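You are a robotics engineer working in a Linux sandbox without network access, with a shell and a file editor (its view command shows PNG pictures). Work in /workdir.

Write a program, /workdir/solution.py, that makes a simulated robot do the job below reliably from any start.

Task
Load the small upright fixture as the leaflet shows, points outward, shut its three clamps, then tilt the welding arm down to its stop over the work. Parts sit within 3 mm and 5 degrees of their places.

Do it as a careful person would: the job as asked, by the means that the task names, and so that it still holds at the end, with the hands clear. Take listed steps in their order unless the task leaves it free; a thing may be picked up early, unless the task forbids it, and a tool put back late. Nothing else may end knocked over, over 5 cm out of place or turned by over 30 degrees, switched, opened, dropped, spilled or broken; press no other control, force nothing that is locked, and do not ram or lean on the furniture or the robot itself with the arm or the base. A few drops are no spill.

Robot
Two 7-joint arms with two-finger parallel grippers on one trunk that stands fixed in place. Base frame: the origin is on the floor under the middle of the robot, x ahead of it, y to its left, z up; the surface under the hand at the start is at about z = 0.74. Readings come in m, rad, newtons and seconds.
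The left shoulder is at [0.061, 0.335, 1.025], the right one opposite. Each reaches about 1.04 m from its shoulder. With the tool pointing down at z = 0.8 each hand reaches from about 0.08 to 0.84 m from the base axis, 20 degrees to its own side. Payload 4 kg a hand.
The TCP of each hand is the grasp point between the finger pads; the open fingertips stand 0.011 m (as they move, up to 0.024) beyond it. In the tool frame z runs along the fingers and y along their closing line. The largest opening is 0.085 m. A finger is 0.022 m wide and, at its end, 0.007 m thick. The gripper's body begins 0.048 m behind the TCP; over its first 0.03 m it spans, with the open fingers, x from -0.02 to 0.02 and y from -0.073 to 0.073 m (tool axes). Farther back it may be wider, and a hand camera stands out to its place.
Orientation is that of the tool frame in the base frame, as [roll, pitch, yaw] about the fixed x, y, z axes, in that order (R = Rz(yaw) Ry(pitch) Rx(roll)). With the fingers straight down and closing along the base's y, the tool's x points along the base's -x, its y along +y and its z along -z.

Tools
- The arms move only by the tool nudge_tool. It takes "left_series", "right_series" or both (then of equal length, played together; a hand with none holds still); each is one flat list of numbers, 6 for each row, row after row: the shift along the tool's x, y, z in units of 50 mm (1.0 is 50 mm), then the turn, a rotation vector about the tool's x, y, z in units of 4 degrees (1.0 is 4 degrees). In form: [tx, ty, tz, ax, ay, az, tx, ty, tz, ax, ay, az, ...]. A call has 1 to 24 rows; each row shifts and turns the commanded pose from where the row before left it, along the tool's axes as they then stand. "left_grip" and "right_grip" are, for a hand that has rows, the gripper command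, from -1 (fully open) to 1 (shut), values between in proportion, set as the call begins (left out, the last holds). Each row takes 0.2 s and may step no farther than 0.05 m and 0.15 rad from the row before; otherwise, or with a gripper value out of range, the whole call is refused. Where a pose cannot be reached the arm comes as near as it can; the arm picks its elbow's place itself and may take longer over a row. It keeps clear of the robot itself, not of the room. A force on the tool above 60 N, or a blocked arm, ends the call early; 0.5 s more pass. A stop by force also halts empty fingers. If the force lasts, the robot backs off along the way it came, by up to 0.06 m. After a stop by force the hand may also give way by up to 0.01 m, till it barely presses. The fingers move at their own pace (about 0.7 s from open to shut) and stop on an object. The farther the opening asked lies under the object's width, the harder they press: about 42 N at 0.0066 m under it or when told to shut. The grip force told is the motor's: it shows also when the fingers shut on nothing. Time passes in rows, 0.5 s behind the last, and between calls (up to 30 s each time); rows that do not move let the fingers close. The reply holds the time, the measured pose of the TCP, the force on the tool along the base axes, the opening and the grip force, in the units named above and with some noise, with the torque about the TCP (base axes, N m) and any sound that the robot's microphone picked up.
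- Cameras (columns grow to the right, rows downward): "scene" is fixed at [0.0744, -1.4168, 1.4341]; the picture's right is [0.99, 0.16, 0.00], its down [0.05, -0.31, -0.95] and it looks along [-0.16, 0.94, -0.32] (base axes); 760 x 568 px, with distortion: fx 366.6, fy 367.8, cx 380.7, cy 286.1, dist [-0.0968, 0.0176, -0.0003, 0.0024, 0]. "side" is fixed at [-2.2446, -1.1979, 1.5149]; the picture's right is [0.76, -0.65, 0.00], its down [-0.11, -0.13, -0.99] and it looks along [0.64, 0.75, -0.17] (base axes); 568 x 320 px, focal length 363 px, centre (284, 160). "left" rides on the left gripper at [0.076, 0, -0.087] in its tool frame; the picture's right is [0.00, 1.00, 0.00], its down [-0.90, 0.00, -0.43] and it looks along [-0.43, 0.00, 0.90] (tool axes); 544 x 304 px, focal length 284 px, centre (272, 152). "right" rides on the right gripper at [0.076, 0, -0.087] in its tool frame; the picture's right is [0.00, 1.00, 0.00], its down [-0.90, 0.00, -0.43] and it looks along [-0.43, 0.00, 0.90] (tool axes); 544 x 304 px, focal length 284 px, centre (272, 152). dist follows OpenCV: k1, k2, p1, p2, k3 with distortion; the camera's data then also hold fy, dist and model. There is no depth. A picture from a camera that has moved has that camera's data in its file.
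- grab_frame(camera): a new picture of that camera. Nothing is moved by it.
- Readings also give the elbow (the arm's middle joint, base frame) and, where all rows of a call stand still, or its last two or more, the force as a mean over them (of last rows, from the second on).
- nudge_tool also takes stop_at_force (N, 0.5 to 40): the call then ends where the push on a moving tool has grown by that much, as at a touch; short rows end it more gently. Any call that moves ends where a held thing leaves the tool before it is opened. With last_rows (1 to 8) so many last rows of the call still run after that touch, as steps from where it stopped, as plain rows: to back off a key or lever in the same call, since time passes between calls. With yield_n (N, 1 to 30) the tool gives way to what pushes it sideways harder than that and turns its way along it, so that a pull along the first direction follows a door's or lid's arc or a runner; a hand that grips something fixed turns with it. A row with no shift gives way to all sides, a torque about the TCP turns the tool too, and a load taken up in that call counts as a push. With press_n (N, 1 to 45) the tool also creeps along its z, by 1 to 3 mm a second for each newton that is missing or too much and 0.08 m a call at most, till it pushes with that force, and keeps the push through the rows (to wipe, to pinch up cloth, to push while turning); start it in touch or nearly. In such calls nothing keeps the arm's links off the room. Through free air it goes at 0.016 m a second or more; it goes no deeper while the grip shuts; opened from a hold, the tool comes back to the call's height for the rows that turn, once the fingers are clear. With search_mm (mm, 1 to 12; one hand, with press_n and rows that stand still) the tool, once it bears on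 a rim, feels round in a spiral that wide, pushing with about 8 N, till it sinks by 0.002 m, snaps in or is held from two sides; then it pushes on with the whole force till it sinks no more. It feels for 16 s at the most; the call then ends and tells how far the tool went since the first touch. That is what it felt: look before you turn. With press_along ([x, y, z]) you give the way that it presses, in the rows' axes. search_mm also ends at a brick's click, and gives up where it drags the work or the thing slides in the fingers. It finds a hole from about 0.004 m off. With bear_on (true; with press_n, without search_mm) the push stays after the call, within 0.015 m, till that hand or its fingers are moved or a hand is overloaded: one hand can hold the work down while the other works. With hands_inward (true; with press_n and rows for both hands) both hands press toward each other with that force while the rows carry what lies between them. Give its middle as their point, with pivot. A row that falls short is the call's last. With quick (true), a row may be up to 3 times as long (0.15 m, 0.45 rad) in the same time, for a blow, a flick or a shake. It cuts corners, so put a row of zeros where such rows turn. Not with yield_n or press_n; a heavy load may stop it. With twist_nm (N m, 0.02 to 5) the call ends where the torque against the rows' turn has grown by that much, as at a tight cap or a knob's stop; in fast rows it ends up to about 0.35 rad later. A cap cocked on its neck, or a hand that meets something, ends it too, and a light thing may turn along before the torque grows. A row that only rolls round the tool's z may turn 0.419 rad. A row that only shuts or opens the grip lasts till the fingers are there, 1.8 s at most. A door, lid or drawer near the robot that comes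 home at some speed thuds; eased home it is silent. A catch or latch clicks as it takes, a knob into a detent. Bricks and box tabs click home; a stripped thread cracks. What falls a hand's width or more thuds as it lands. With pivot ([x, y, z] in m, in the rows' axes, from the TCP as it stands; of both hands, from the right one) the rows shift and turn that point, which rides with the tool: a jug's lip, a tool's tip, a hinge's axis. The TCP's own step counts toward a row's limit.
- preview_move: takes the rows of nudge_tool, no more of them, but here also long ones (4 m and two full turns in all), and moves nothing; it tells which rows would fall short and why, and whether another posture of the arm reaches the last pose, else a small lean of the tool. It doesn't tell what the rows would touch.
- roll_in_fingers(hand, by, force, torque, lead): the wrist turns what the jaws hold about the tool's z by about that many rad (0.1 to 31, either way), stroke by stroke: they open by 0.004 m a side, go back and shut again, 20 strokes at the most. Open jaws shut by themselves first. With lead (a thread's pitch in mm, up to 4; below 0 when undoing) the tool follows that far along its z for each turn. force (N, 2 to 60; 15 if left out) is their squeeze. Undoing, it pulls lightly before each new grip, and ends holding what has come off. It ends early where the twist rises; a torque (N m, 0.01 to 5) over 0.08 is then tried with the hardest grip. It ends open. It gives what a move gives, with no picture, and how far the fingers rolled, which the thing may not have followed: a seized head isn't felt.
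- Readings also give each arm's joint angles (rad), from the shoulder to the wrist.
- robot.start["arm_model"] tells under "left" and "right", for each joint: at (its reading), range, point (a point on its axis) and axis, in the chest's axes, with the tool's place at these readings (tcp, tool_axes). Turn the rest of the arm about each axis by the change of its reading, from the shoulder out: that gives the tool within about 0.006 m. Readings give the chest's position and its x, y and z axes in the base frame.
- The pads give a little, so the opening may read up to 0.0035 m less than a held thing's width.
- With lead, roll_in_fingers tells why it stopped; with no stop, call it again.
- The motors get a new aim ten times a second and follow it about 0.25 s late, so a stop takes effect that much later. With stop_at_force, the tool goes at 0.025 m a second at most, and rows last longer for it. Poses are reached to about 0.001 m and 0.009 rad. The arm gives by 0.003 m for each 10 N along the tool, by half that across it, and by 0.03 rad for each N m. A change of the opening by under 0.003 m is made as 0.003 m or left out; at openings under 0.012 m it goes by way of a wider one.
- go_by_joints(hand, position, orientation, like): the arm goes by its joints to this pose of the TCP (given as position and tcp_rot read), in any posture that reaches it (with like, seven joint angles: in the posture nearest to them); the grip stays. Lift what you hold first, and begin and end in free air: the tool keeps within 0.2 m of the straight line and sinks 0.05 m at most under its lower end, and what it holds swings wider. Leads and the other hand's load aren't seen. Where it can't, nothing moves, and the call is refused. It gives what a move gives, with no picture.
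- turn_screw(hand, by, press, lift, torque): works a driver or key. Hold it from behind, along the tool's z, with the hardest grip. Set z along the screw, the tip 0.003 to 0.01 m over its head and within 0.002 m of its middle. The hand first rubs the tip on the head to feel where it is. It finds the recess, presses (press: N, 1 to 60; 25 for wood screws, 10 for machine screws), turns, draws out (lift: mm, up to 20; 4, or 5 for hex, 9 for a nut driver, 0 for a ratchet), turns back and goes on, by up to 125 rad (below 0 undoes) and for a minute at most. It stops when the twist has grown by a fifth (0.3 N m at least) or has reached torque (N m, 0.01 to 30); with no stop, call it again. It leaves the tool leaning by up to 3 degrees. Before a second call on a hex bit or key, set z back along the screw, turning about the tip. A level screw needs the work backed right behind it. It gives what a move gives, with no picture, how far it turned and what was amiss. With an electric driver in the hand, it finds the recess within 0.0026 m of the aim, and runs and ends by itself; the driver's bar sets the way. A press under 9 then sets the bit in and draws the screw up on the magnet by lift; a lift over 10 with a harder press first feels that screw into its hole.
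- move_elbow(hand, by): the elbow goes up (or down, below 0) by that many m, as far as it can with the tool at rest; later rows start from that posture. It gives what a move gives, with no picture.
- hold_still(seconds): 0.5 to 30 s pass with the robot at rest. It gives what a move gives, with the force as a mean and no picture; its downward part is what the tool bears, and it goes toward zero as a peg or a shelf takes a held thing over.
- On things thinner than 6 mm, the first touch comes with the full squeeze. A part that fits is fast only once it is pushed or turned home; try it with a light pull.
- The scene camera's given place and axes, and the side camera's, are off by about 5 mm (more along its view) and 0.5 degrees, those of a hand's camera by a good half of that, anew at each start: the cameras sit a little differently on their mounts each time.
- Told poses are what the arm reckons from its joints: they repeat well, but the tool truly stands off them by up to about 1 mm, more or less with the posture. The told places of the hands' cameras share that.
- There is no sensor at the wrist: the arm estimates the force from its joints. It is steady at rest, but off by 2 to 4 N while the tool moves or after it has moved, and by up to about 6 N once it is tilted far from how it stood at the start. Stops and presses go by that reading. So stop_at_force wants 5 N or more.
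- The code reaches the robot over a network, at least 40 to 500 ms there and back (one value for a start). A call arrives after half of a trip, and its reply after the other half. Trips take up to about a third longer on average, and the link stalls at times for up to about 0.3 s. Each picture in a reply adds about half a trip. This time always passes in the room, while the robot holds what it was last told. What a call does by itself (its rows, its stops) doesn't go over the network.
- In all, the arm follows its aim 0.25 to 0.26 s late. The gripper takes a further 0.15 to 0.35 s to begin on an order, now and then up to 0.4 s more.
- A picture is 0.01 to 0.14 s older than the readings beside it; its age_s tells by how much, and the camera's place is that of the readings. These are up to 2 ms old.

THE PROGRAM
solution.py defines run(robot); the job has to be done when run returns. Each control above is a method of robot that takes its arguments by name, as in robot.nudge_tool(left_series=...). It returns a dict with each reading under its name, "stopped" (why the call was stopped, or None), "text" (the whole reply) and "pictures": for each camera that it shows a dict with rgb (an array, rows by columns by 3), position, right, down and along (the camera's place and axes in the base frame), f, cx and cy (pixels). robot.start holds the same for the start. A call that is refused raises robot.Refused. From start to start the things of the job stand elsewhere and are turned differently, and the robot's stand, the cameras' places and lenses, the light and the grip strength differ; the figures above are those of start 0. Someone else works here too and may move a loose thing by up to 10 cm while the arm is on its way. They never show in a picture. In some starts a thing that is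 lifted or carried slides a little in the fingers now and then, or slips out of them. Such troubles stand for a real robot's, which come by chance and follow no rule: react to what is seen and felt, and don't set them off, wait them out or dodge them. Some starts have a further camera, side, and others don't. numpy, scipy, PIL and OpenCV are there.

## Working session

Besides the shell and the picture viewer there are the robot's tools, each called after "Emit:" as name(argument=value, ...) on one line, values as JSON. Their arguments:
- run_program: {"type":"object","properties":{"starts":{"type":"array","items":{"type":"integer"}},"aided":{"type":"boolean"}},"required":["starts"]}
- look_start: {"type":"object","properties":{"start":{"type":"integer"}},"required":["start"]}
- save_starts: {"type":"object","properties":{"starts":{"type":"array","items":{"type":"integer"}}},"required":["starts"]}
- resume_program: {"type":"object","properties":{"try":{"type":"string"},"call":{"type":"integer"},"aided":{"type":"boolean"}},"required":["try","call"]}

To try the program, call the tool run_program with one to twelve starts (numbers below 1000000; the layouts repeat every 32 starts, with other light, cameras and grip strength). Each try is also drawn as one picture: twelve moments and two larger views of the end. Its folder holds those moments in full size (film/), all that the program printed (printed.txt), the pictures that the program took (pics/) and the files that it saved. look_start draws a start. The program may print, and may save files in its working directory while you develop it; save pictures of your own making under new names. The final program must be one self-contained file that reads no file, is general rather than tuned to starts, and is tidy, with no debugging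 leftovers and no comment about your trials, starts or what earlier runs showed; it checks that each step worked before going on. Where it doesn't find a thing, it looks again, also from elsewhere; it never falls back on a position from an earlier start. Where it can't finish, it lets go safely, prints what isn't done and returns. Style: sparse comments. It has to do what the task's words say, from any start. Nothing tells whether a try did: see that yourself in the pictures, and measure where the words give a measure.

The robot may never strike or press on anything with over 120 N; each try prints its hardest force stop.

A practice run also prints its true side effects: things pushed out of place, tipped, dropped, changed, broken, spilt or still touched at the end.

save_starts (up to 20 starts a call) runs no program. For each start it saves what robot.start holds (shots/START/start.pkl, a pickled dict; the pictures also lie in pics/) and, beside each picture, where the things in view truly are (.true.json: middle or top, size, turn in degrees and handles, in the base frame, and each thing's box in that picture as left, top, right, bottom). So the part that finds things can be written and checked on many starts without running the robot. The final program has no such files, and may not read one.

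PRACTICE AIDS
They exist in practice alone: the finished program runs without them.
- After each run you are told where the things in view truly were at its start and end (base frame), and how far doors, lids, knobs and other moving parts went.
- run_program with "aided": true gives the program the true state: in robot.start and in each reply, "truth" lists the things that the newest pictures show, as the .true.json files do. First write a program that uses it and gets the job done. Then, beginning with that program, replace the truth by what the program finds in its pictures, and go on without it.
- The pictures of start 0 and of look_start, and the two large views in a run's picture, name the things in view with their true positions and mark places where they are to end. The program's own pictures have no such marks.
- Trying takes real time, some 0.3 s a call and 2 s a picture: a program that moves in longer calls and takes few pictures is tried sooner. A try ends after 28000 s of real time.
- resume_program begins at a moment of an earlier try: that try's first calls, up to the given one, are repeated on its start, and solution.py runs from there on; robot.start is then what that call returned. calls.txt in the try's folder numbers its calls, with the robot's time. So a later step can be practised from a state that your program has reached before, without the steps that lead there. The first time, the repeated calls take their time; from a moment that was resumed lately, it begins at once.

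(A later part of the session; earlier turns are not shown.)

```bash
cd /workdir && cat dev/src/70_handle.py dev/src/80_job.py dev/fake.py
```

```text
# ---------------------------------------------------------------- moving parts

class Place:
    """Where a part is to stand. It is let go at one of the releases (cost, pose) and comes in by the offsets in way."""

    def __init__(self, name, kind, pose, way, releases=None, slack=2., spread=14):
        self.name, self.kind, self.pose, self.way = name, kind, pose, [shift(*offset) for offset in way]
        self.releases, self.slack, self.spread = releases or [(0, pose)], slack, spread
        self.part = None


def fixture_slots():
    feet, uprights = [], []
    for name, side in (('right', -1), ('left', 1)):
        feet.append(Place(name + ' foot', FOOT, shift(0, side * NEST_Y, NEST_Z), [(-50, 0, 100), (0, 0, 16)], slack=1.9))
        pose = shift(0, side * NEST_Y, NEST_Z + 5) @ turn(z=90 - 90 * side)
        uprights.append(Place(name + ' upright', UPRIGHT, pose, [(-85, side * 1.5, 32), (-1.5, side * 1.5, 32)],
                              [(0, shift(-0.3, side * 1.3) @ pose)], slack=6))
    # The hand only fits between the uprights leaning toward the robot, so the tube is set down on its near edge.
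    releases = [(lean / 40 + abs(x + 7) / 10, shift(x, 0, 79) @ about((-8, 0, -8), turn(y=-lean)))
                for lean in (0, 6, 10, 14, 18, 22) for x in (-3, -5, -7, -9)]
    return feet + uprights + [Place('cross tube', CROSS, shift(-1.6, 0, 79), [(0, 0, 155), (0, 0, 132)], releases, 3, 6)]


Plan = namedtuple('Plan', 'cost arm pick place release path')


def backed(tool, distance):
    return tool @ shift(z=-distance)


def squared(hold, kind):
    """A part's pose in the hand once the pads have centred it and turned its nearest face to them."""
    axis = hold[:3, np.abs(hold[1, :3]).argmax()]
    spin = np.degrees(np.cross(axis * np.sign(axis[1]), (0, 1, 0)))
    hold = about((0, 0, 10), turn(*spin)) @ hold
    return shift(y=-hold[1, 3]) @ hold


class Handler(Watch):
    """Plans and carries out the picking and placing."""

    def room(self, tools, offsets, width, obstacles):
        """The hand's least clearance for each tool pose, over the poses that offsets(tools) adds to it."""
        hand, gap = hand_boxes(round(width)), np.full(len(tools), 12.)
        for poses in (tools, *offsets(tools)):
            live = np.flatnonzero(gap > 0.8)
            if len(live):
                boxes = poses[live, None] @ hand
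                fingers_low = gaps(boxes[:, :10], BENCH[None], 3) < 1
                gap[live] = np.minimum.reduce([gap[live], gaps(boxes, obstacles, 12), 12. * ~fingers_low,
                                               gaps(boxes[:, 10:], BENCH[None], 20) - 8])
        return gap

    def picks(self, part, pose):
        """The grasps (cost, grasp in the part's frame) that fit with the part at a pose."""
        kind = part.kind
        options = [(cost, s @ grasp) for s in kind.symmetries for cost, grasp in kind.grasps
                   if (pose @ s @ grasp)[2, 2] < -0.7]
        if not options:
            return []
        gap = self.room(pose @ np.array([grasp for _, grasp in options]), lambda t: [backed(t, d) for d in (12, 26, 40)],
                        kind.width + 14, self.obstacles([part])[:-1])
        return sorted([(cost + 3 / g, grasp) for (cost, grasp), g in zip(options, gap) if g > 2], key=lambda o: o[0])

    def placings(self, part, picks, place):
        """The ways (cost, grasp, release pose) to put a part that is held by one of the picks in a place."""
        symmetries = part.kind.symmetries if place.name else [np.eye(4)]
        options = [(cost + more, grasp, release @ s) for cost, grasp in picks for s in symmetries
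                   for more, release in place.releases if (release @ s @ grasp)[2, 2] < -0.2]
        if not options:
            return []
        tools = np.array([release @ grasp for _, grasp, release in options])
        obstacles, way = self.obstacles([part])[:-1], dense(place.way + [np.eye(4)], 15, 5)[:-1]
        gap = self.room(tools, lambda t: [offset @ t for offset in way[::-1]], part.kind.width, obstacles)
        live = gap > 0.8
        gap[live] = np.minimum(gap[live], self.room(tools[live], lambda t: [backed(t, d) for d in (12, 26, 40)],
                                                    part.kind.width + place.spread, obstacles))
        return [(cost + 3 / g, grasp, release) for (cost, grasp, release), g in zip(options, gap) if g > 0.8]

    def options(self, part, pose, picks, place):
        found = []
        for cost, grasp, release in self.placings(part, picks, place):
            pick, tool = pose @ grasp, release @ grasp
            found.append((cost + apart(pick, tool)[1] / 200, pick, place, release, [o @ tool for o in place.way] + [tool]))
        return found

    def best(self, options, arms, held=False, further=None, effort=40):
        """The cheapest option that an arm can carry out; further(option) is the cost of what must follow it."""
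        plan = None
        for option in sorted(options, key=lambda o: o[0]):
            cost, pick, place, release, path = option
            if effort <= 0 or plan and (plan.cost < cost + 0.8 or effort < 20):
                break
            for arm in arms:
                first = [pick] if held else [backed(pick, 40), pick]
                if not self.in_reach(arm, np.array(path if held else first + path)):
                    continue
                effort -= 1
                whole = first + [shift(z=60) @ pick] + path
                if held:
                    strain = self.strain(arm, arm.joints[None], dense(whole, 45, 10), True)[0]
                else:
                    strain = self.least_strain(arm, whole)
                if strain > 2:
                    strain = min(strain, 2 + self.least_strain(arm, path) + (0 if held else self.least_strain(arm, first)))
                total = cost + strain + 0.4 * arm.parked
                if total < (plan.cost if plan else np.inf):
                    total += further(option) if further else 0
                if total < (plan.cost if plan else np.inf):
                    plan = Plan(total, arm, pick, place, release, path)
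        return plan

    def least_strain(self, arm, path):
        postures = self.postures(arm, path, planning=True)
        return postures[0][0] if postures else np.inf

    def spots(self, part, slot):
        """Free places on the bench at which a part can be set down to be gripped anew."""
        free = self.free.astype(np.uint8)
        for b in np.concatenate([self.things([part]), self.clutter]):
            corners = np.stack(BENCH_GRID.index(carry(b, CORNERS))[::-1], 1).astype(np.int32)
            cv2.fillConvexPoly(free, cv2.convexHull(corners), 0)
        room = cv2.distanceTransform(free, cv2.DIST_L2, 3)[::8, ::8] * BENCH_GRID.cell
        points = BENCH_GRID.points[::8, ::8]
        detour = norm(points - part.middle[:2], axis=2) + norm(points - slot.pose[:2, 3], axis=2)
        brink = np.minimum(points[..., 0] - BENCH_TOP[0], points[..., 1] - BENCH_TOP[2])
        cost = detour / 500 + np.maximum(0, 85 - room) / 40 + np.maximum(0, 150 - brink) / 120
        cost[(room < (66 if part.kind is CROSS else 40)) | (points[..., 0] > 190)] = np.inf
        rest, spots = shift(z=10 * (part.kind is CROSS)), []
        while len(spots) < 8 and np.isfinite(cost.min()):
            point = points[np.unravel_index(cost.argmin(), cost.shape)]
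            spots.append((cost.min(), shift(*point) @ rest))
            cost[norm(points - point, axis=2) < 70] = np.inf
        return spots

    def plan(self, part, slot):
        """The next transfer on a part's way to its slot: straight there, or to a spot where it is gripped anew."""
        holders = [arm for arm in self.arms if arm.load is part]
        picks = [(0, inv(holders[0].hold))] if holders else self.picks(part, part.pose)
        arms = holders or self.arms
        direct = self.best(self.options(part, part.pose, picks, slot), arms, bool(holders))
        if direct and (direct.cost < 6 or holders):
            return direct
        options, onward = [], {}
        level = [s for s in part.kind.symmetries if (part.pose @ s)[2, 2] > 0.7 or part.kind is not CROSS][:1]
        for cost, spot in self.spots(part, slot):
            releases = [(cost, spot @ turn(z=yaw) @ inv(s)) for yaw in range(0, 360, 30) for s in level]
            place = Place(None, part.kind, spot, [(0, 0, 30)], releases, slack=6 if part.kind is UPRIGHT else 3)
            options += self.options(part, part.pose, picks[:14], place)

        def further(option):
            pose = option[3]
            if pose.tobytes() not in onward:
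                plan = self.best(self.options(part, pose, self.picks(part, pose), slot), self.arms, effort=8)
                onward[pose.tobytes()] = plan.cost if plan else np.inf
            return onward[pose.tobytes()]

        plans = [plan for plan in (direct, self.best(options, arms, bool(holders), further, 70)) if plan]
        if not plans:
            raise Setback(f'no way to bring the {slot.name} in')
        return min(plans, key=lambda plan: plan.cost)

    def pick(self, plan, part):
        arm, kind = plan.arm, part.kind
        planned, grasp = part.pose, inv(part.pose) @ plan.pick
        then = [shift(z=60) @ plan.pick, *plan.path]
        self.inspect(arm, part, plan.pick, [backed(plan.pick, 40), plan.pick, *then])
        if np.max(np.divide(apart(planned, part.pose), (6, 5))) > 1:
            return
        arm.grip(kind.width + 14)
        self.travel(arm, [backed(part.pose @ grasp, 40), part.pose @ grasp], then)
        self.confirm(arm, part)
        tool = part.pose @ grasp
        arm.go([backed(tool, 12)], step=5, touch=10)
        arm.go([backed(tool, 4)], step=3, touch=8, trim=True)
        arm.move([tool], step=2, touch=8, trim=True)
        if apart(arm.tool, tool)[0] > 3:
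            raise Setback('the fingers met something')
        arm.grip(0)
        if abs(arm.width - kind.width + 1) > 3:
            raise Setback(f'the grip on the {kind.name} missed')
        arm.load, arm.hold = part, squared(inv(arm.tool) @ part.pose, kind)
        if part.slot:
            part.slot.part = part.slot = None
        arm.go([shift(z=15) @ arm.tool], step=5, touch=20)
        self.check_hold(arm)

    def lower(self, arm, release, slack):
        """Lowers the load until it bears on something; tells whether that is at the height it should be."""
        tool, height = release @ inv(arm.hold), arm.load.middle[2] - carry(release, arm.load.kind.middle)[2]
        stops = [z for z in (height - 4, height - 9, 12, 6) if 5 < z < height - 3]
        for z in sorted(stops, reverse=True) + [-3, -8]:
            for _ in range(3):
                before = arm.tool[2, 3]
                trouble = arm.move([shift(z=z) @ tool], step=2 if before - tool[2, 3] < 45 else 4, touch=7, trim=True)
                arm.mind_load(trouble)
                height = arm.tool[2, 3] - tool[2, 3]
                if not trouble or height < slack or before - arm.tool[2, 3] < 0.7:
                    break
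            if trouble:
                log('lowered to', round(height, 2))  # DEV
                return height < slack
        raise Setback('nothing bears the part')

    def put(self, plan):
        arm, place, release, part = plan.arm, plan.place, plan.release, plan.arm.load
        self.travel(arm, plan.path)
        planned = arm.hold
        for offset in place.way:
            if offset is not place.way[0]:
                arm.go([offset @ release @ inv(arm.hold)], step=5, touch=10)
            self.check_hold(arm)
            if np.max(np.divide(apart(inv(planned), inv(arm.hold)), (3, 3))) > 1:
                if not self.placings(part, [(0, inv(arm.hold))], place):
                    return
                planned = arm.hold
        tries = [(0, 0)] + [(0, 0), (0, 1.3), (0, -1.3), (1.3, 0), (-1.3, 0)] * bool(place.name)
        for k, (x, y) in enumerate(tries):
            if k:
                arm.go([shift(z=12) @ arm.tool], step=4)
                self.check_hold(arm)
            goal = shift(x, y) @ release
            arm.go([shift(z=arm.load.middle[2] - carry(goal, part.kind.middle)[2]) @ goal @ inv(arm.hold)], step=3, touch=10)
            if self.lower(arm, goal, place.slack):
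                break
        else:
            arm.go([place.way[-1] @ release @ inv(arm.hold)], step=5)
            raise Setback(f'the {part.kind.name} does not go home')
        arm.load = None
        arm.grip(part.kind.width + place.spread)
        arm.go([backed(arm.tool, 55)], step=5, touch=12)
        self.settle(arm, part, place)
# ---------------------------------------------------------------- the job

class Job(Handler):
    def __init__(self, robot):
        super().__init__(robot)
        self.slots = fixture_slots()

    def fill(self, slot):
        """One step toward having a slot's part in it."""
        held = [arm.load for arm in self.arms if arm.load]
        if held:
            plan = self.plan(held[0], slot)
            log('PUT', slot.name, plan.arm.name, plan.place.name, round(plan.cost, 2), pp(plan.release))  # DEV
            return self.put(plan)
        loose = [part for part in self.parts if part.kind is slot.kind and not part.slot]
        if not loose:
            raise Setback(f'the {slot.name} was not found')
        part = min(loose, key=lambda p: (not p.sure, norm(p.middle - slot.pose[:3, 3])))
        plan = self.plan(part, slot)
        log('PICK', slot.name, plan.arm.name, plan.place.name, round(plan.cost, 2), pp(plan.pick @ inv(DOWN)))  # DEV
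        return self.pick(plan, part)

    def choose(self, paths, width, lever):
        """The roomiest and easiest of some (cost, path) for the hand at a lever, and the arm for it."""
        obstacles, best = self.obstacles([lever]), (np.inf, None, None)
        for cost, path in paths:
            gap = gaps(dense(path, 10, 5)[:, None] @ hand_boxes(width), obstacles, 15).min()
            for arm in self.arms_in_use if gap > 3 else ():
                total = cost + 6 / gap + 0.5 * arm.parked
                if total < best[0]:
                    best = min(best, (total + self.least_strain(arm, path), arm, path), key=lambda option: option[0])
        if best[1] is None:
            raise NoWay(f'the {lever.name} is out of reach')
        return best[1:]

    def shut(self, lever):
        """Pushes a clamp's grip round with the closed fingertips until it has snapped over and bears on its stop."""
        def tool(tips, lean, yaw):
            return shift(*tips) @ turn(y=-lean) @ turn(z=yaw) @ DOWN @ shift(z=-tip(0))

        angles, paths = np.arange(-10, 112, 10), []
        for lean in (0, 12, 24):
            if lever is self.clamps[2]:
                arc = [carry(lever.pose(a), (42, -15, 0)) for a in angles[1:]]
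                paths += [(lean / 20, [tool(p, lean, yaw) for p in [arc[0] + (18, 0, 0), *arc, arc[-1] - (2, 0, 4)]])
                          for yaw in (90, -90)]
            else:
                way = -np.sign(lever.hinge[1, 3])
                paths += [(abs(lean - 12) / 40 + abs(share - 0.7) + flip / 300,
                           [tool(carry(lever.pose(a), (46, -20, 0)) - (0, 0, 10), lean, flip + way * share * (a + 10)) for a in angles])
                          for share in (0.7, 0.45) for flip in (0, 180)]
        arm, path = self.choose([(cost, [backed(path[0], 45), *path]) for cost, path in paths], 0, lever)
        self.travel(arm, path)
        self.tag = 'before ' + lever.name  # DEV
        self.register(self.snap(arm))
        arm.grip(0)
        arm.go(path[1:2], step=5, touch=10)
        arm.move(path[2:-3], step=4, touch=25)
        arm.move(path[-3:], step=2, touch=10)
        lever.angle = lever.travel
        arm.go([path[-5], backed(path[-5], 45)], step=8)
        self.tag = 'after ' + lever.name  # DEV
        self.look(arm, lever.grip(lever.angle), 250, like=arm.tool, but=lever)

    def tilt(self, lever):
        """Leads the welding arm by its handle down to its stop."""
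        def tool(angle, lean, share, yaw):
            return shift(*lever.grip(angle)) @ turn(y=-lean - share * angle) @ turn(z=yaw) @ DOWN @ shift(z=-8)

        angles = [*np.arange(lever.angle, 48, 4), 48, 58]
        paths = [(abs(share - 0.5) + abs(lean - 10) / 60 + yaw / 300, [tool(a, lean, share, yaw) for a in angles])
                 for lean in (-10, 0, 10, 22, 35) for share in (0.7, 0.5, 0.3) for yaw in (0, 180)]
        arm, path = self.choose([(cost, [backed(path[0], 55), *path]) for cost, path in paths], 50, lever)
        self.travel(arm, path)
        arm.grip(50)
        self.tag = 'before ' + lever.name  # DEV
        self.register(self.snap(arm))
        arm.go(path[1:2], step=5, touch=10)
        arm.grip(20)
        if not 19 < arm.width < 30:
            raise Setback('the grip on the welding arm missed')
        arm.move(path[2:-1], step=5, touch=20)
        arm.move(path[-1:], step=2, touch=11)
        lever.angle = lever.travel
        arm.grip(50)
        arm.go([backed(arm.tool, 55)], step=8)
        self.tag = 'after ' + lever.name  # DEV
        self.look(arm, lever.grip(lever.angle), 300, like=arm.tool, but=lever)

    def work(self):
        self.find_fixture()
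        self.survey([slot.kind for slot in self.slots])
        for slot in self.slots:
            for _ in range(8):
                if slot.part is None:
                    self.fill(slot)
        for lever in self.clamps:
            self.shut(lever)
        self.tilt(self.welder)
        for arm in self.arms:
            self.park(arm)


def run(robot):
    try:  # DEV
        pass  # DEV
        Job(robot).work()
    finally:  # DEV
        save_shots(robot)  # DEV
# Kinematic stand-in for the robot: tests planning only, with true poses in place of vision.
import sys; sys.path.insert(0,'/workdir/dev')
from off import *
import os,traceback
class Fake:
    class Refused(Exception): pass
    def __init__(s,start):
        s.start=start; s.r=dict(start); s.ch={h:Chain(start,h) for h in('left','right')}; s.t=0; s.calls=0; s.swings=0; s.job=None; s.pics=0; s.mingap=99; s.log=[]
        s.q={h:np.array(start[h+'_joint angles']) for h in s.ch}; s.aim={h:s.ch[h].forward(s.q[h][None])[0][0] for h in s.ch}
        for h in s.ch: s.set(h)
        s.start=dict(s.r)
    def set(s,h):
        T=s.ch[h].forward(s.q[h][None])[0][0]
        s.r[h+'_position']=T[:3,3]/1000; s.r[h+'_tcp_rot']=Rotation.from_matrix(T[:3,:3]).as_euler('xyz'); s.r[h+'_joint angles']=s.q[h].copy()
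    def reply(s,stopped=None,text=''):
        s.calls+=1; s.t+=0.6; return dict(s.r,stopped=stopped,text=text,time=s.t)
    def hold_still(s,seconds): s.t+=seconds; return s.reply()
    def nudge_tool(s,left_series=None,right_series=None,left_grip=None,right_grip=None,stop_at_force=None):
        h='left' if left_series else 'right'; rows=np.reshape(left_series or right_series,(-1,6)); g=left_grip if h=='left' else right_grip
        assert len(rows)<=24 and norm(rows[:,:3],axis=1).max()<=1 and norm(rows[:,3:],axis=1).max()*4<=8.59
        arm=s.job.arms[h=='left']
        if g is not None:
            w=85*(1-g)/2; T=arm.base@s.aim[h]
            for p in s.job.parts:
                if gaps((T@box(-10,10,-5,5,0,20))[None,None],p.boxes(),1)[0]<0: w=max(w,p.kind.width-1)
            if norm(T[:3,3]-s.job.welder.grip(s.job.welder.angle))<15: w=max(w,24)
            s.r[h+'_opening']=w/1000
        for row in rows:
            nxt=s.aim[h]@twist(row*(50,50,50,4,4,4)); s.t+=max(0.2,norm(row[:3])*50/25*bool(stop_at_force))
            if stop_at_force and s.floor is not None and (arm.base@nxt)[2,3]<s.floor-0.5:
                s.set(h); s.r[h+'_position'][2]+=(s.floor-(arm.base@s.aim[h])[2,3])/1000; return s.reply('force')
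            Q,m=s.ch[h].follow(s.q[h][None],[nxt,nxt])
            if s.ch[h].margin(Q[0,-1])<0 or norm(s.ch[h].forward(Q[:,-1])[0][0,:3,3]-nxt[:3,3])>1:
                s.set(h); return s.reply(text='out of reach')
            s.q[h]=Q[0,-1]; s.aim[h]=nxt
        s.set(h); return s.reply()
    floor=None
    def go_by_joints(s,hand,position,orientation,like):
        s.q[hand]=np.array(like); s.aim[hand]=s.ch[hand].forward(s.q[hand][None])[0][0]; s.set(hand); s.t+=2.5; s.swings+=1; return s.reply()
def truth_parts(r,B):
    out=[]
    for t in r.truth:
        k=KINDS.get(t['name'])
        if not k: continue
        c=carry(B,np.array(t['centre'])*1000); R=frame(B[:3,:3])@turn(z=t['yaw'])
        if k is UPRIGHT: R=R@turn(z=90)@turn(y=90)
        if k is CROSS: R=R@turn(z=90)
        c[2]={FOOT:11,UPRIGHT:12.5,CROSS:10}[k]
        out.append(Part(k,shift(*c)@R@shift(*-k.middle)))
    return out
class FJob(Job):
    def snap(s,arm): s.robot.pics+=1; return None
    def register(s,v): pass
    def refit(s,*a,**k): pass
    def check_hold(s,arm): s.robot.pics+=1
    def calibrate(s,arm,own): arm.calibrated=True
    def find_fixture(s):
        B=s.B
        for arm in s.arms: arm.base=arm.mean_base=B
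        for arm in s.arms[::-1]:
            for x,y,hd in ((0,60,15),(60,150,75)):
                try: s.look(arm,(x,arm.side*y,30),440,-arm.side*hd)
                except NoWay as e: log('NOLOOK',arm.name,e)
            arm.calibrated=True
        s.arms_in_use=list(s.arms)
    def survey(s,*a,**k):
        s.parts=s.P; s.free=on_bench(BENCH_GRID.points)
        s.clutter=np.array([box(-200,250,480,900,0,100)]+[shift(-20,y)@box(-60,60,-13,13,0,25) for y in(383,440)]+[shift(100,y)@box(-19,19,-19,19,0,25) for y in(375,440)])
    def lower(s,arm,release,slack):
        s.robot.floor=(release@inv(arm.hold))[2,3]
        try: return super().lower(arm,release,slack)
        finally: s.robot.floor=None; s.robot.aim[arm.name]=arm.aim
    def lever_angle(s,lever,*a,**k): return lever.angle
def trial(st,verbose=False,mod=None):
    r=load_start(st); f=Fake(r.start); j=FJob(f); f.job=j; j.B=truth_base(r.truth); j.P=truth_parts(r,j.B)
    if mod: mod(j)
    import io; buf=io.StringIO(); sol._LOG[0]=buf; t=time.process_time(); err=''
    try: j.work()
    except Exception as e: err=traceback.format_exc(limit=-4) if not isinstance(e,Setback) else repr(e)+' '+' '.join(x.name for x in traceback.extract_tb(e.__traceback__))
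    L=buf.getvalue().split('\n')
    if verbose: print('\n'.join(l[:200] for l in L if verbose>1 or not l.startswith('   #')))
    print(st,'parts',len(j.P),'t=%d calls=%d swings=%d pics=%d cpu=%.0f'%(f.t,f.calls,f.swings,f.pics,time.process_time()-t),' '.join(l.split()[3 if 'cross' in l else 3][0]+('>' if 'None' not in l else '_')+l.split('[')[0].split()[-1] for l in L if l.startswith('PICK')),err,flush=True)
if __name__=='__main__':
    v=sys.argv.count('-v')
    for st in [int(a) for a in sys.argv[1:] if a!='-v'] or range(22): trial(st,v)
```

```bash
cd /workdir && cat dev/src/40_see.py dev/src/60_watch.py dev/src/65_look.py
```

```text
# ---------------------------------------------------------------- pictures

class View:
    """A hand camera's picture. 'nudge' corrects its place for the arm's error in this very posture."""

    def __init__(self, arm, picture):
        self.arm, self.told, self.nudge = arm, camera_pose(picture), np.zeros(6)
        self.focal, self.centre = picture['f'], np.array([picture['cx'], picture['cy']]) - 0.5
        self.width = round(arm.width)
        rgb = picture['rgb'].astype(np.float32)
        self.size = rgb.shape[1::-1]
        r, g, b = np.moveaxis(np.log(cv2.GaussianBlur(rgb, (0, 0), 0.8) + 6), 2, 0)
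        self.warm, self.pink, self.light = r - b, r - 2 * g + b, g
        r, g, b = np.moveaxis(np.sqrt(rgb + 4), 2, 0) * 18
        self.channels = np.dstack([(r + g + b) / 3, r - b, g - (r + b) / 2])

    @property
    def pose(self):
        return self.arm.mean_base @ self.told @ twist(self.nudge) @ twist(self.arm.lens)

    def project(self, points, lens=None):
        """Pixels of points given in the camera's frame."""
        zoom = 1 + (self.arm.lens if lens is None else lens)[6] / 100
        return points[..., :2] / np.maximum(points[..., 2:], 1) * self.focal * zoom + self.centre

    def hand_mask(self):
        return hand_mask(self.width, self.size, self.focal, tuple(self.arm.mount.round(2).ravel()))

    def cover(self, solids, grow=0):
        """The pixels that convex solids, given by their corners in the world, cover."""
        mask = np.zeros(self.size[::-1], np.uint8)
        to_camera = inv(self.pose)
        for corners in solids:
            points = carry(to_camera, corners)
            if points[:, 2].min() > 15:
                cv2.fillConvexPoly(mask, cv2.convexHull((self.project(points) * 16).astype(np.int32)), 1, shift=4)
        return cv2.dilate(mask, np.ones((2 * grow + 1, 2 * grow + 1))) > 0

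    def flatten(self, image, grid, z):
        """An image laid onto the level plane at height z; zero where the picture doesn't reach."""
        points = carry(inv(self.pose), np.dstack([grid.points, np.full(grid.shape, z)]))
        pixels = self.project(points).clip(-9, 9999).astype(np.float32)
        return cv2.remap(image.astype(np.float32), pixels, None, cv2.INTER_LINEAR)

    def colour(self, name):
        yellow = np.minimum((-self.pink - 0.25) / 0.25, (self.warm - 0.75) / 0.3)
        red = np.minimum((self.pink - 0.4) / 0.3, (self.warm - 0.55) / 0.3)
        orange = np.minimum((self.warm - 1.1) / 0.3, (0.75 - np.abs(self.pink)) / 0.2)
        return dict(yellow=yellow, red=red, orange=orange)[name].clip(0, 1) * ~self.hand_mask()

    def edge_samples(self, edges, pose, blockers, on_hand=False):
        """Points on the visible edges of a body at a pose in the world, and the edges' directions, in its frame."""
        to_camera = inv(self.pose) @ pose
        eye = inv(to_camera)[:3, 3]
        facing = np.einsum('eki,ei->ek', edges[:, 2:4], eye - edges[:, 0]) > 0
        shows = np.where(facing.all(1), edges[:, 4, 1], facing.any(1) * edges[:, 4, 0]) > 0
        ends = carry(to_camera, edges[:, :2])
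        counts = (norm(np.diff(self.project(ends), axis=1)[:, 0], axis=1) / 6).clip(0, 90).astype(int)
        counts *= shows & (ends[..., 2].min(1) > 15)
        k = np.repeat(np.arange(len(edges)), counts)
        along = (np.arange(len(k)) - np.repeat(np.cumsum(counts) - counts, counts) + 0.5) / counts[k]
        points = edges[k, 0] + along[:, None] * (edges[k, 1] - edges[k, 0])
        pixels = self.project(carry(to_camera, points)).round().astype(int)
        keep = ((pixels > 4) & (pixels < np.array(self.size) - 5)).all(1)
        if not on_hand:
            keep[keep] = ~self.hand_mask()[pixels[keep, 1], pixels[keep, 0]]
        if len(blockers):
            keep[keep] = ~hidden(carry(pose, points[keep]), self.pose[:3, 3], blockers)
        return points[keep], unit(edges[k, 1] - edges[k, 0])[keep]

    def edge_pixels(self, points, ways, reach, shade):
        """The picture's edges next to points in the camera's frame: their pixels, normals and weights."""
        pixels = self.project(points)
        tangents = unit(self.project(points + 0.1 * ways) - pixels)
        normals = tangents[:, ::-1] * (1, -1)
        across, along = np.arange(-reach - 1, reach + 1.01, 0.25), np.linspace(-2.4, 2.4, 5)
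        at = pixels[:, None, None] + across[:, None, None] * normals[:, None, None] + along[:, None] * tangents[:, None, None]
        strip = cv2.remap(self.channels, at.reshape(len(at), -1, 2).astype(np.float32), None, cv2.INTER_CUBIC,
                          borderMode=cv2.BORDER_REPLICATE).reshape(*at.shape[:3], 3).mean(2)
        slope, across = norm((strip[:, 4:] - strip[:, :-4]) * (shade, 1, 1), axis=2), across[2:-2]
        inner = slope[:, 1:-1]
        peaks = inner * ((inner >= slope[:, :-2]) & (inner > slope[:, 2:])) * np.exp(-1.2 * (across[1:-1] / reach) ** 2)
        best, rows = peaks.argmax(1) + 1, np.arange(len(at))
        a, b, c = (slope[rows, best + k] for k in (-1, 0, 1))
        offset = across[best] + (0.125 * (a - c) / np.minimum(a - 2 * b + c, -1e-6)).clip(-0.25, 0.25)
        return pixels + offset[:, None] * normals, normals, ((b - 2.5) / 9).clip(0, 1) * (peaks.max(1) > 0)


@lru_cache(None)
def hand_mask(width, size, focal, mount):
    mount = np.reshape(mount, (4, 4))
    u, v = np.meshgrid(*[(np.arange(0, n, 4) + 2 - n / 2) / focal for n in size])
    rays = carry(mount, 300 * np.stack([u.ravel(), v.ravel(), np.ones(u.size)], 1))
    mask = hidden(rays, mount[:3, 3], hand_boxes(width)[:12], -2.5).reshape(u.shape).astype(np.uint8)
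    return cv2.dilate(cv2.resize(mask, size, interpolation=cv2.INTER_NEAREST), np.ones((7, 7))) > 0


class Grid:
    def __init__(self, x0, x1, y0, y1, cell):
        self.origin, self.cell = np.array([x0, y0], float), cell
        self.points = np.moveaxis(np.mgrid[x0:x1:cell, y0:y1:cell], 0, 2).astype(float)
        self.shape = self.points.shape[:2]

    def index(self, points):
        cells = ((np.asarray(points)[..., :2] - self.origin) / self.cell).round().astype(int)
        return tuple(np.moveaxis(cells.clip(0, np.array(self.shape) - 1), -1, 0))


class Sighting:
    """A body in a view. place(x) gives its pose in the camera's frame and the lens data for the unknowns x."""

    def __init__(self, view, edges, place, blockers=(), shade=1., on_hand=False):
        self.view, self.edges, self.place = view, edges, place
        self.blockers, self.shade, self.on_hand = blockers, shade, on_hand
        self.count = self.support = 0

    def measure(self, x, reach):
        pose = self.place(x)[0]
        self.points, ways = self.view.edge_samples(self.edges, self.view.pose @ pose, self.blockers, self.on_hand)
        self.count = len(self.points)
        if self.count:
            self.found = self.view.edge_pixels(carry(pose, self.points), ways @ pose[:3, :3].T, reach, self.shade)

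    def misses(self, x):
        pose, lens = self.place(x)
        return ((self.view.project(carry(pose, self.points), lens) - self.found[0]) * self.found[1]).sum(1)


def align(sightings, spread, reaches, x=None):
    """Fits the unknowns, which are expected within spread of zero, to the pictures' edges."""
    spread = np.array(spread, float)
    x = np.zeros(len(spread)) if x is None else np.array(x, float)
    for reach in reaches:
        for sighting in sightings:
            sighting.measure(x, reach)
        seen = [s for s in sightings if s.count]
        if not seen:
            break
        weights = np.concatenate([s.found[2] for s in seen])
        miss = np.concatenate([s.misses(x) for s in seen])
        slopes = np.stack([np.concatenate([s.misses(x + 0.01 * e) for s in seen]) - miss for e in np.eye(len(x))], 1) / 0.01
        step = np.zeros(len(x))
        for softness in (0.5, 0.35, 0.25, 0.25):
            weighted = slopes.T * weights / (1 + ((miss + slopes @ step) / (softness * reach)) ** 2)
            step = -np.linalg.solve(weighted @ slopes + np.diag(spread ** -2), weighted @ miss + x / spread ** 2)
        x += step
        for s in seen:
            s.support = np.mean(np.minimum(2 * s.found[2], 1) * (np.abs(s.misses(x)) < 0.9))
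    return x


def support(sightings):
    return sum(s.support * s.count for s in sightings) / max(1, sum(s.count for s in sightings))


def spot_fixture(views, levers):
    """The fixture's likeliest pose in the world as it is assumed so far, and its score from 0 to 1."""
    grid, pad = Grid(-480, 560, -800, 800, 4), 45
    marks = [('yellow', carry(bar, (0, k, 0))[:2], 33, 1) for bar in BARS for k in (-0.6, 0, 0.6)]
    marks += [('yellow', (13, y), 84, 1) for y in (-20, 0, 20)] + [('yellow', (0, y), 33, -3) for y in (-NEST_Y, NEST_Y)]
    marks += [('yellow', (13, y), z, 1.5) for y in (-60, 60) for z in (140, 170)]
    marks += [('red', lever.grip(0)[:2], round(lever.grip(0)[2]), 4) for lever in levers] + [('orange', (125, 8), 293, 3)]
    layers = {}
    for colour, z in {(m[0], m[2]) for m in marks}:
        layer = np.max([view.flatten(view.colour(colour), grid, z) for view in views], 0)
        layers[colour, z] = cv2.GaussianBlur(cv2.dilate(layer, np.ones((3, 3))), (0, 0), 0.8)
    best = (-1, None)
    for yaw in range(-90, 91, 3):
        score = 0
        for colour, point, z, weight in marks:
            i, j = pad + (turn(z=yaw)[:2, :2] @ point / grid.cell).round().astype(int)
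            score = score + weight * layers[colour, z][i:i - 2 * pad, j:j - 2 * pad]
        i, j = np.unravel_index(score.argmax(), score.shape)
        if score[i, j] > best[0]:
            best = (score[i, j], shift(*grid.points[i + pad, j + pad]) @ turn(z=yaw))
    return best[1], best[0] / sum(m[3] for m in marks if m[3] > 0)
# ---------------------------------------------------------------- finding things

BENCH_GRID = Grid(-260, 460, -380, 500, 2)


class Watch(Cell):
    """Keeps the model of the cell in step with what the hand cameras show."""

    def __init__(self, robot):
        super().__init__(robot)
        self.views, self.free, self.arms_in_use = [], None, []

    def snap(self, arm):
        arm.rest()
        view = View(arm, arm.call('grab_frame', camera=arm.name)['pictures'][arm.name])
        keep_shot(self, view)  # DEV
        return view

    def blockers(self, but=None):
        loads = [arm.load.boxes() for arm in self.arms if arm.load not in (None, but)]
        return np.concatenate([self.things([but]), *loads])

    def calibrate(self, arm, views):
        """Fits the camera's seat on the gripper and the fixture's place to views of the fixture and the fingers."""
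        base, lens, sightings = arm.mean_base, arm.lens, []

        def fixture(x, k):
            camera = twist(x) @ base @ views[k].told @ twist(x[13 + 6 * k:]) @ twist(lens + x[6:13])
            return inv(camera), lens + x[6:13]

        def pads(x):
            return inv(arm.mount @ twist(lens + x[6:13])), lens + x[6:13]

        for k, view in enumerate(views):
            sightings.append(Sighting(view, FIXTURE_EDGES, lambda x, k=k: fixture(x, k), self.blockers()))
            if view.width > OPEN - 2:
                sightings.append(Sighting(view, PAD_EDGES, pads, on_hand=True))
        spread = [15, 15, 1.5, 0.08, 0.08, 3] + [3, 3, 3, 0.5, 0.5, 0.5, 0.7] + [0.3, 0.3, 0.3, 0.05, 0.05, 0.05] * len(views)
        x = align([s for s in sightings if not s.on_hand], spread, (7, 6, 5, 4, 3))
        x = align(sightings, spread, (5, 3, 2, 1.5, 1.5), x)
        quality = support([s for s in sightings if not s.on_hand])
        log('calibrate', arm.name, x[:6], x[6:13], [(s.count, round(s.support, 2)) for s in sightings])  # DEV
        if quality > 0.4:
            arm.base = arm.mean_base = twist(x) @ base
            arm.lens, arm.calibrated = lens + x[6:13], True
            for k, view in enumerate(views):
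                view.nudge = x[13 + 6 * k:][:6]
            arm.wood = np.median([self.wood_colour(view) for view in views])
            if not self.other(arm).calibrated:
                self.other(arm).base = self.other(arm).mean_base = arm.base
        return arm.calibrated

    def register(self, view):
        """Takes up the arm's small error in its present posture from the fixture's edges."""
        arm = view.arm
        sighting = Sighting(view, FIXTURE_EDGES, lambda x: (inv(arm.mean_base @ view.told @ twist(x) @ twist(arm.lens)), arm.lens),
                            self.blockers())
        x = align([sighting], (0.8, 0.8, 0.8, 0.12, 0.12, 0.12), (3, 2, 1.5))
        log('register', x, sighting.count, round(sighting.support, 2))  # DEV
        if sighting.count > 40 and sighting.support > 0.35:
            view.nudge = x
        arm.base = arm.mean_base @ view.told @ twist(view.nudge) @ inv(view.told)

    def open_pixels(self, view, but=None):
        """The pixels in which neither the hand nor the fixture or a part in it stands."""
        fixed = [t.boxes() for t in (*self.clamps, self.welder, *self.parts) if t is not but and getattr(t, 'slot', True)]
        return ~view.hand_mask() & ~view.cover([carry(b, CORNERS) for b in np.concatenate([FIXTURE, *fixed])], 2)

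    def wood_colour(self, view):
        bench = view.cover([carry(shift(x, y), square(30, 0)) for x in range(-130, 200, 60) for y in range(-250, 320, 60)])
        return np.percentile(view.warm[bench & self.open_pixels(view)], 60)

    def metal(self, view, but=None):
        """1 where a picture shows bare metal, -1 where it shows the bench, 0 where it cannot tell."""
        return ((view.arm.wood - 0.25 - view.warm) / 0.1).clip(-1, 1) * self.open_pixels(view, but)

    @staticmethod
    def outline_match(kind, pose, views, metal):
        """How well a lying part's top shows as metal with bench around it, 1 at best; its sides mirror the bench."""
        solids = [carry(pose, solid) for solid in kind.solids]
        top = solids[0][solids[0][:, 2] > solids[0][:, 2].max() - 1]
        inside = np.concatenate([e[view.cover([top])] for view, e in zip(views, metal)])
        around = np.concatenate([e[view.cover(solids, 4) & ~view.cover(solids, 1)] for view, e in zip(views, metal)])
        return (inside.sum() / max(np.count_nonzero(inside), 30) - around.sum() / max(np.count_nonzero(around), 30)) / 2

    def fit_part(self, part, pose, views, spread, reaches, shade=0.3):
        """Refines a part's pose; spread is along and about the world's axes at the part's middle."""
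        middle = carry(pose, part.kind.middle)

        def moved(x):
            return about(middle, twist(x)) @ pose

        def place(x, view):
            return inv(view.pose) @ moved(x), view.arm.lens

        own = pose @ part.kind.boxes[:len(part.kind.solids) * (len(part.kind.solids) > 1)]
        blockers = np.concatenate([self.blockers(part), own])
        sightings = [Sighting(view, part.kind.edges, lambda x, view=view: place(x, view), blockers, shade) for view in views]
        x = align(sightings, spread, reaches)
        return moved(x), support(sightings), sum(s.count for s in sightings)

    @staticmethod
    def hull(views, metal, height):
        """A map of the bench at some height: 1 where the views show metal, -1 where they show the bench."""
        layers = np.array([view.flatten(e, BENCH_GRID, height) for view, e in zip(views, metal)])
        return (layers.sum(0) / np.maximum((np.abs(layers) > 0.05).sum(0), 1)).astype(np.float32)

    @staticmethod
    def footprints(hull, length, width, count=6):
        """The best places for a rectangle of metal with bench around it."""
        cell, size = BENCH_GRID.cell, 580
        found = []
        for yaw in range(0, 90 if length == width else 180, 4):
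            warp = cv2.getRotationMatrix2D((hull.shape[1] / 2, hull.shape[0] / 2), -yaw, 1)
            warp[:, 2] += size / 2 - np.array(hull.shape[::-1]) / 2
            turned = cv2.warpAffine(hull, warp, (size, size))

            def total(image, margin):
                return cv2.boxFilter(image, -1, ((width + margin) // cell | 1, (length + margin) // cell | 1), normalize=False)

            known = (np.abs(turned) > 0.05).astype(np.float32)
            area = length * width / cell ** 2
            inside = total(turned, -3) / np.maximum(total(known, -3), 0.5 * area)
            around = (total(turned, 14) - total(turned, 2)) / np.maximum(total(known, 14) - total(known, 2), (length + width) * 1.5)
            score = (inside - around) / 2
            for i, j in np.argwhere((score > 0.62) & (score == cv2.dilate(score, np.ones((9, 9))))):
                column, row = cv2.invertAffineTransform(warp) @ (j, i, 1)
                found.append((score[i, j], BENCH_GRID.origin + cell * np.array([row, column]), yaw))
        best = []
        for score, place, yaw in sorted(found, key=lambda item: -item[0]):
            if len(best) < count and on_bench(place) and all(norm(place - pose[:2, 3]) > 30 for pose in best):
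                best.append(shift(*place) @ turn(z=yaw))
        return best

    def find_lying(self, views, kinds):
        """Parts of these kinds that the views show lying on the bench, the surest first."""
        metal, found = [self.metal(view) for view in views], []
        for kind in kinds:
            probe = Part(kind, np.eye(4))
            length, width, height = np.ptp(carry(kind.rests[0], kind.solids[0]), axis=0).round().astype(int)
            for place in self.footprints(self.hull(views, metal, height), length - 12 * (kind is UPRIGHT), width):
                poses = [place @ rest for rest in kind.rests]
                fits = [self.fit_part(probe, pose, views, (8, 8, 0.3, 0.2, 0.2, 5), (6, 4, 2.5, 1.5)) for pose in poses]
                rated = [(self.outline_match(kind, fit[0], views, metal), *fit) for fit in fits]
                match, pose, edges, count = max(rated, key=lambda r: r[0] + 0.3 * r[2])
                log('   cand', kind.name, pp(pose), [(round(r[0], 2), round(r[2], 2)) for r in rated], count)  # DEV
                if match > 0.7 and edges > 0.35 and count > 12:
                    found.append((match + 0.3 * edges, Part(kind, pose)))
        parts = []
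        for _, part in sorted(found, key=lambda item: -item[0]):
            if all(gaps(part.boxes()[None], other.boxes(), 1)[0] > -4 for other in parts):
                parts.append(part)
        return parts
    def look(self, arm, points, distance, heading=0., like=None, then=(), but=None, elevation=68):
        """A picture of some points from about a distance and a heading, or with the hand turned about as in 'like'."""
        points = np.atleast_2d(points)
        middle, blockers, obstacles = points.mean(0), self.blockers(but), self.obstacles()
        wanted = [] if like is None else [(like @ arm.mount)[:3, :3]]
        wanted += [(turn(z=heading + a) @ turn(y=e - 65) @ DOWN @ arm.mount)[:3, :3]
                   for a in range(0, 360, 30) for e in (elevation, elevation - 17, elevation + 17)]
        options = []
        for axes, far in itertools.product(wanted, (1, 1.25, 0.85)):
            camera = frame(axes, middle) @ turn(x=-7) @ shift(z=-distance * far)
            seen = carry(inv(camera), points)
            seen = (np.abs(seen[:, :2] / seen[:, 2:] - (0, -0.12)) < (0.85, 0.38)).all(1) & ~hidden(points, camera[:3, 3], blockers)
            cost = apart(frame(axes), frame(wanted[0]))[1] / 90 + 2 * abs(far - 1) + 5 * (1 - seen.mean())
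            options.append((cost, camera @ inv(arm.mount)))
        options.sort(key=lambda option: option[0])
        hand = arm.boxes() if arm.load else hand_boxes(round(OPEN))
        tools = (tool for _, tool in options if gaps((tool @ hand)[None], obstacles, 25)[0] >= 24
                 and self.postures(arm, [tool], planning=True))
        for tool in itertools.islice(tools, 3):
            try:
                self.travel(arm, [tool], then)
            except NoWay:
                continue
            if arm.load is None and arm.width < OPEN - 3:
                arm.grip(OPEN)
            view = self.snap(arm)
            if arm.calibrated:
                self.register(view)
            return view
        raise NoWay('no place to look from')

    def look_with_either(self, points, distance, **options):
        """The same with the working hand or, if that cannot get there, with the other."""
        first, second = sorted(self.arms, key=lambda arm: arm.parked)
        try:
            return self.look(first, points, distance, **options)
        except NoWay:
            return self.look(second, points, distance, **options)

    def find_fixture(self):
        views = [View(arm, self.robot.start['pictures'][arm.name]) for arm in self.arms]
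        pose, score = spot_fixture(views, self.clamps)
        for yaw, arm in itertools.product((0, 30, -30), self.arms):
            if score > 0.65:
                break
            arm.move([arm.base @ shift(*arm.told[:2, 3], 1230) @ turn(z=yaw) @ DOWN])
            views.append(self.snap(arm))
            pose, score = spot_fixture(views, self.clamps)
        if score < 0.45:
            raise Setback('the fixture was not found')
        for arm in self.arms:
            arm.base = arm.mean_base = inv(pose) @ arm.base
        for arm in self.arms[::-1]:
            own = [view for view in views if view.arm is arm]
            for k, (x, y, heading) in enumerate(((0, 60, 15), (60, 150, 75), (0, 0, 0), (0, 40, 40))):
                if not arm.calibrated:
                    with suppress(NoWay):
                        own.append(self.look(arm, (x, arm.side * y, 30), 440, -arm.side * heading))
                    if k:
                        self.calibrate(arm, own)
            self.views += own * arm.calibrated
        self.arms_in_use = [arm for arm in self.arms if arm.calibrated]
        if not self.arms_in_use:
            raise Setback('the fixture could not be made out')

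    def map_bench(self):
        """Marks where the bench is bare and what else than the parts stands on it."""
        odd = []
        for view in self.views:
            known = self.open_pixels(view) & ~view.cover([carry(b, CORNERS) for p in self.parts for b in p.boxes()], 3)
            odd.append(np.where(np.abs(view.warm - view.arm.wood - 0.07) > 0.33, 1., -1.) * known)
        self.free = on_bench(BENCH_GRID.points) & (self.hull(self.views, odd, 0) < -0.5)
        for part in self.parts:
            self.free |= np.abs(carry(inv(part.pose), np.dstack([BENCH_GRID.points, np.full(BENCH_GRID.shape, part.middle[2])]))
                                - part.kind.middle).__lt__(np.ptp(part.kind.points, axis=0) / 2 + 25).all(2)
        tops = ((self.hull(self.views, odd, 18) > 0.4) & on_bench(BENCH_GRID.points)).astype(np.uint8)
        boxes = [box(-200, 250, 480, 900, 0, 100)]
        for outline in cv2.findContours(cv2.morphologyEx(tops, cv2.MORPH_OPEN, np.ones((6, 6))), cv2.RETR_EXTERNAL,
                                        cv2.CHAIN_APPROX_SIMPLE)[0]:
            centre, (a, b), yaw = cv2.minAreaRect(BENCH_GRID.points[outline[:, 0, 1], outline[:, 0, 0]].astype(np.float32))
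            boxes.append(shift(*centre) @ turn(z=yaw) @ box(-a / 2 - 2, a / 2 + 2, -b / 2 - 2, b / 2 + 2, 0, 25))
        self.clutter = np.array(boxes)
        log('clutter', [(b[:2, 3].round(), norm(b[:3, :2], axis=0).round()) for b in boxes[1:]])  # DEV

    def survey(self, wanted, near=None):
        """Looks the bench over until the wanted kinds of part have turned up in the wanted numbers."""
        stops = [] if near is None else [(*near[:2], 0), (*near[:2], 70 * np.sign(-near[1]))]
        stops += [(-90, -90, 0), (-90, 110, 0), (110, -150, 90), (110, 260, -70), (150, -60, 150), (260, 280, 0),
                  (150, 120, -140), (-90, 0, 80), (-90, 0, -80), (280, -150, 60), (-60, 300, 0), (-60, -220, 0)]
        for stop in [None] + stops:
            if stop is not None:
                with suppress(NoWay):
                    self.views.append(self.look_with_either((*stop[:2], 0), 400, heading=stop[2]))
            if not self.views:
                continue
            kept = [part for part in self.parts if part.slot or part.sure]
            self.parts = list(kept)
            for part in self.find_lying(self.views, set(wanted)):
                fits = all(gaps(part.boxes()[None], other.boxes(), 1)[0] > -4 for other in kept)
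                if fits and sum(p.kind is part.kind for p in self.parts) < wanted.count(part.kind):
                    self.parts.append(part)
            if all(sum(p.kind is kind for p in self.parts) >= wanted.count(kind) for kind in wanted):
                break
        self.map_bench()
        for part in self.parts:  # DEV
            log('part', part.kind.name, pp(part.pose), log_truth(self, part))  # DEV

    def inspect(self, arm, part, like, then):
        """Takes a good look at a loose part before the hand closes in on it."""
        points = carry(part.pose, np.unique(part.kind.points.round(-1), axis=0) * 0.9 + 0.1 * part.kind.middle)
        self.tag = 'inspect ' + part.kind.name  # DEV
        view = self.look(arm, points, 170 + 0.6 * np.ptp(points, axis=0).max(), like=like, then=then, but=part)
        self.refit(part, [view], (4, 4, 0.3, 0.3, 0.3, 3), (6, 4, 2.5, 1.5))

    def refit(self, part, views, spread, reaches, shade=0.3):
        pose, edges, count = self.fit_part(part, part.pose, views, spread, reaches, shade)
        moved = change(part.pose, pose)  # DEV
        part.pose = pose
        log('refit', part.kind.name, moved, round(edges, 2), count, pp(pose), log_truth(self, part))  # DEV

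    def confirm(self, arm, part):
        self.tag = 'confirm ' + part.kind.name  # DEV
        view = self.snap(arm)
        self.register(view)
        self.refit(part, [view], (1.5, 1.5, 0.4, 0.3, 0.3, 1), (4, 2.5, 1.5))

    def check_hold(self, arm):
        """Measures how the load sits in the fingers."""
        arm.mind_load()
        self.tag = 'hold ' + arm.load.kind.name  # DEV
        view, part = self.snap(arm), arm.load
        self.register(view)
        to_camera = inv(arm.mount @ twist(arm.lens))

        def moved(x):
            return about((0, 0, 12), twist(x)) @ arm.hold

        own = arm.tool @ arm.hold @ part.kind.boxes[:2 * (part.kind is FOOT)]
        sighting = Sighting(view, part.kind.edges, lambda x: (to_camera @ moved(x), arm.lens), own, 0.7)
        x = align([sighting], (1.5, 0.3, 1.5, 0.3, 1.5, 0.3), (5, 3, 2, 1.5))
        arm.hold = moved(x)
        part.pose = arm.tool @ arm.hold
        log('hold', x, sighting.count, round(sighting.support, 2), log_truth(self, part))  # DEV

    def settle(self, arm, part, place):
        """Checks how a part stands after it was let go."""
        if part.kind is CROSS:
            flat = min(part.kind.symmetries, key=lambda s: apart(part.pose @ s, place.pose)[1]) if place.name else None
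            if place.name:
                part.pose = shift(part.middle[0] + 1.5, part.middle[1], place.pose[2, 3])
        self.tag = 'settle ' + part.kind.name  # DEV
        view = self.snap(arm)
        self.register(view)
        self.refit(part, [view], (2, 2, 1, 1, 1, 2), (5, 3, 2, 1.5), 0.7)
        part.sure = True
        if place.name:
            part.slot, place.part = place, part
```

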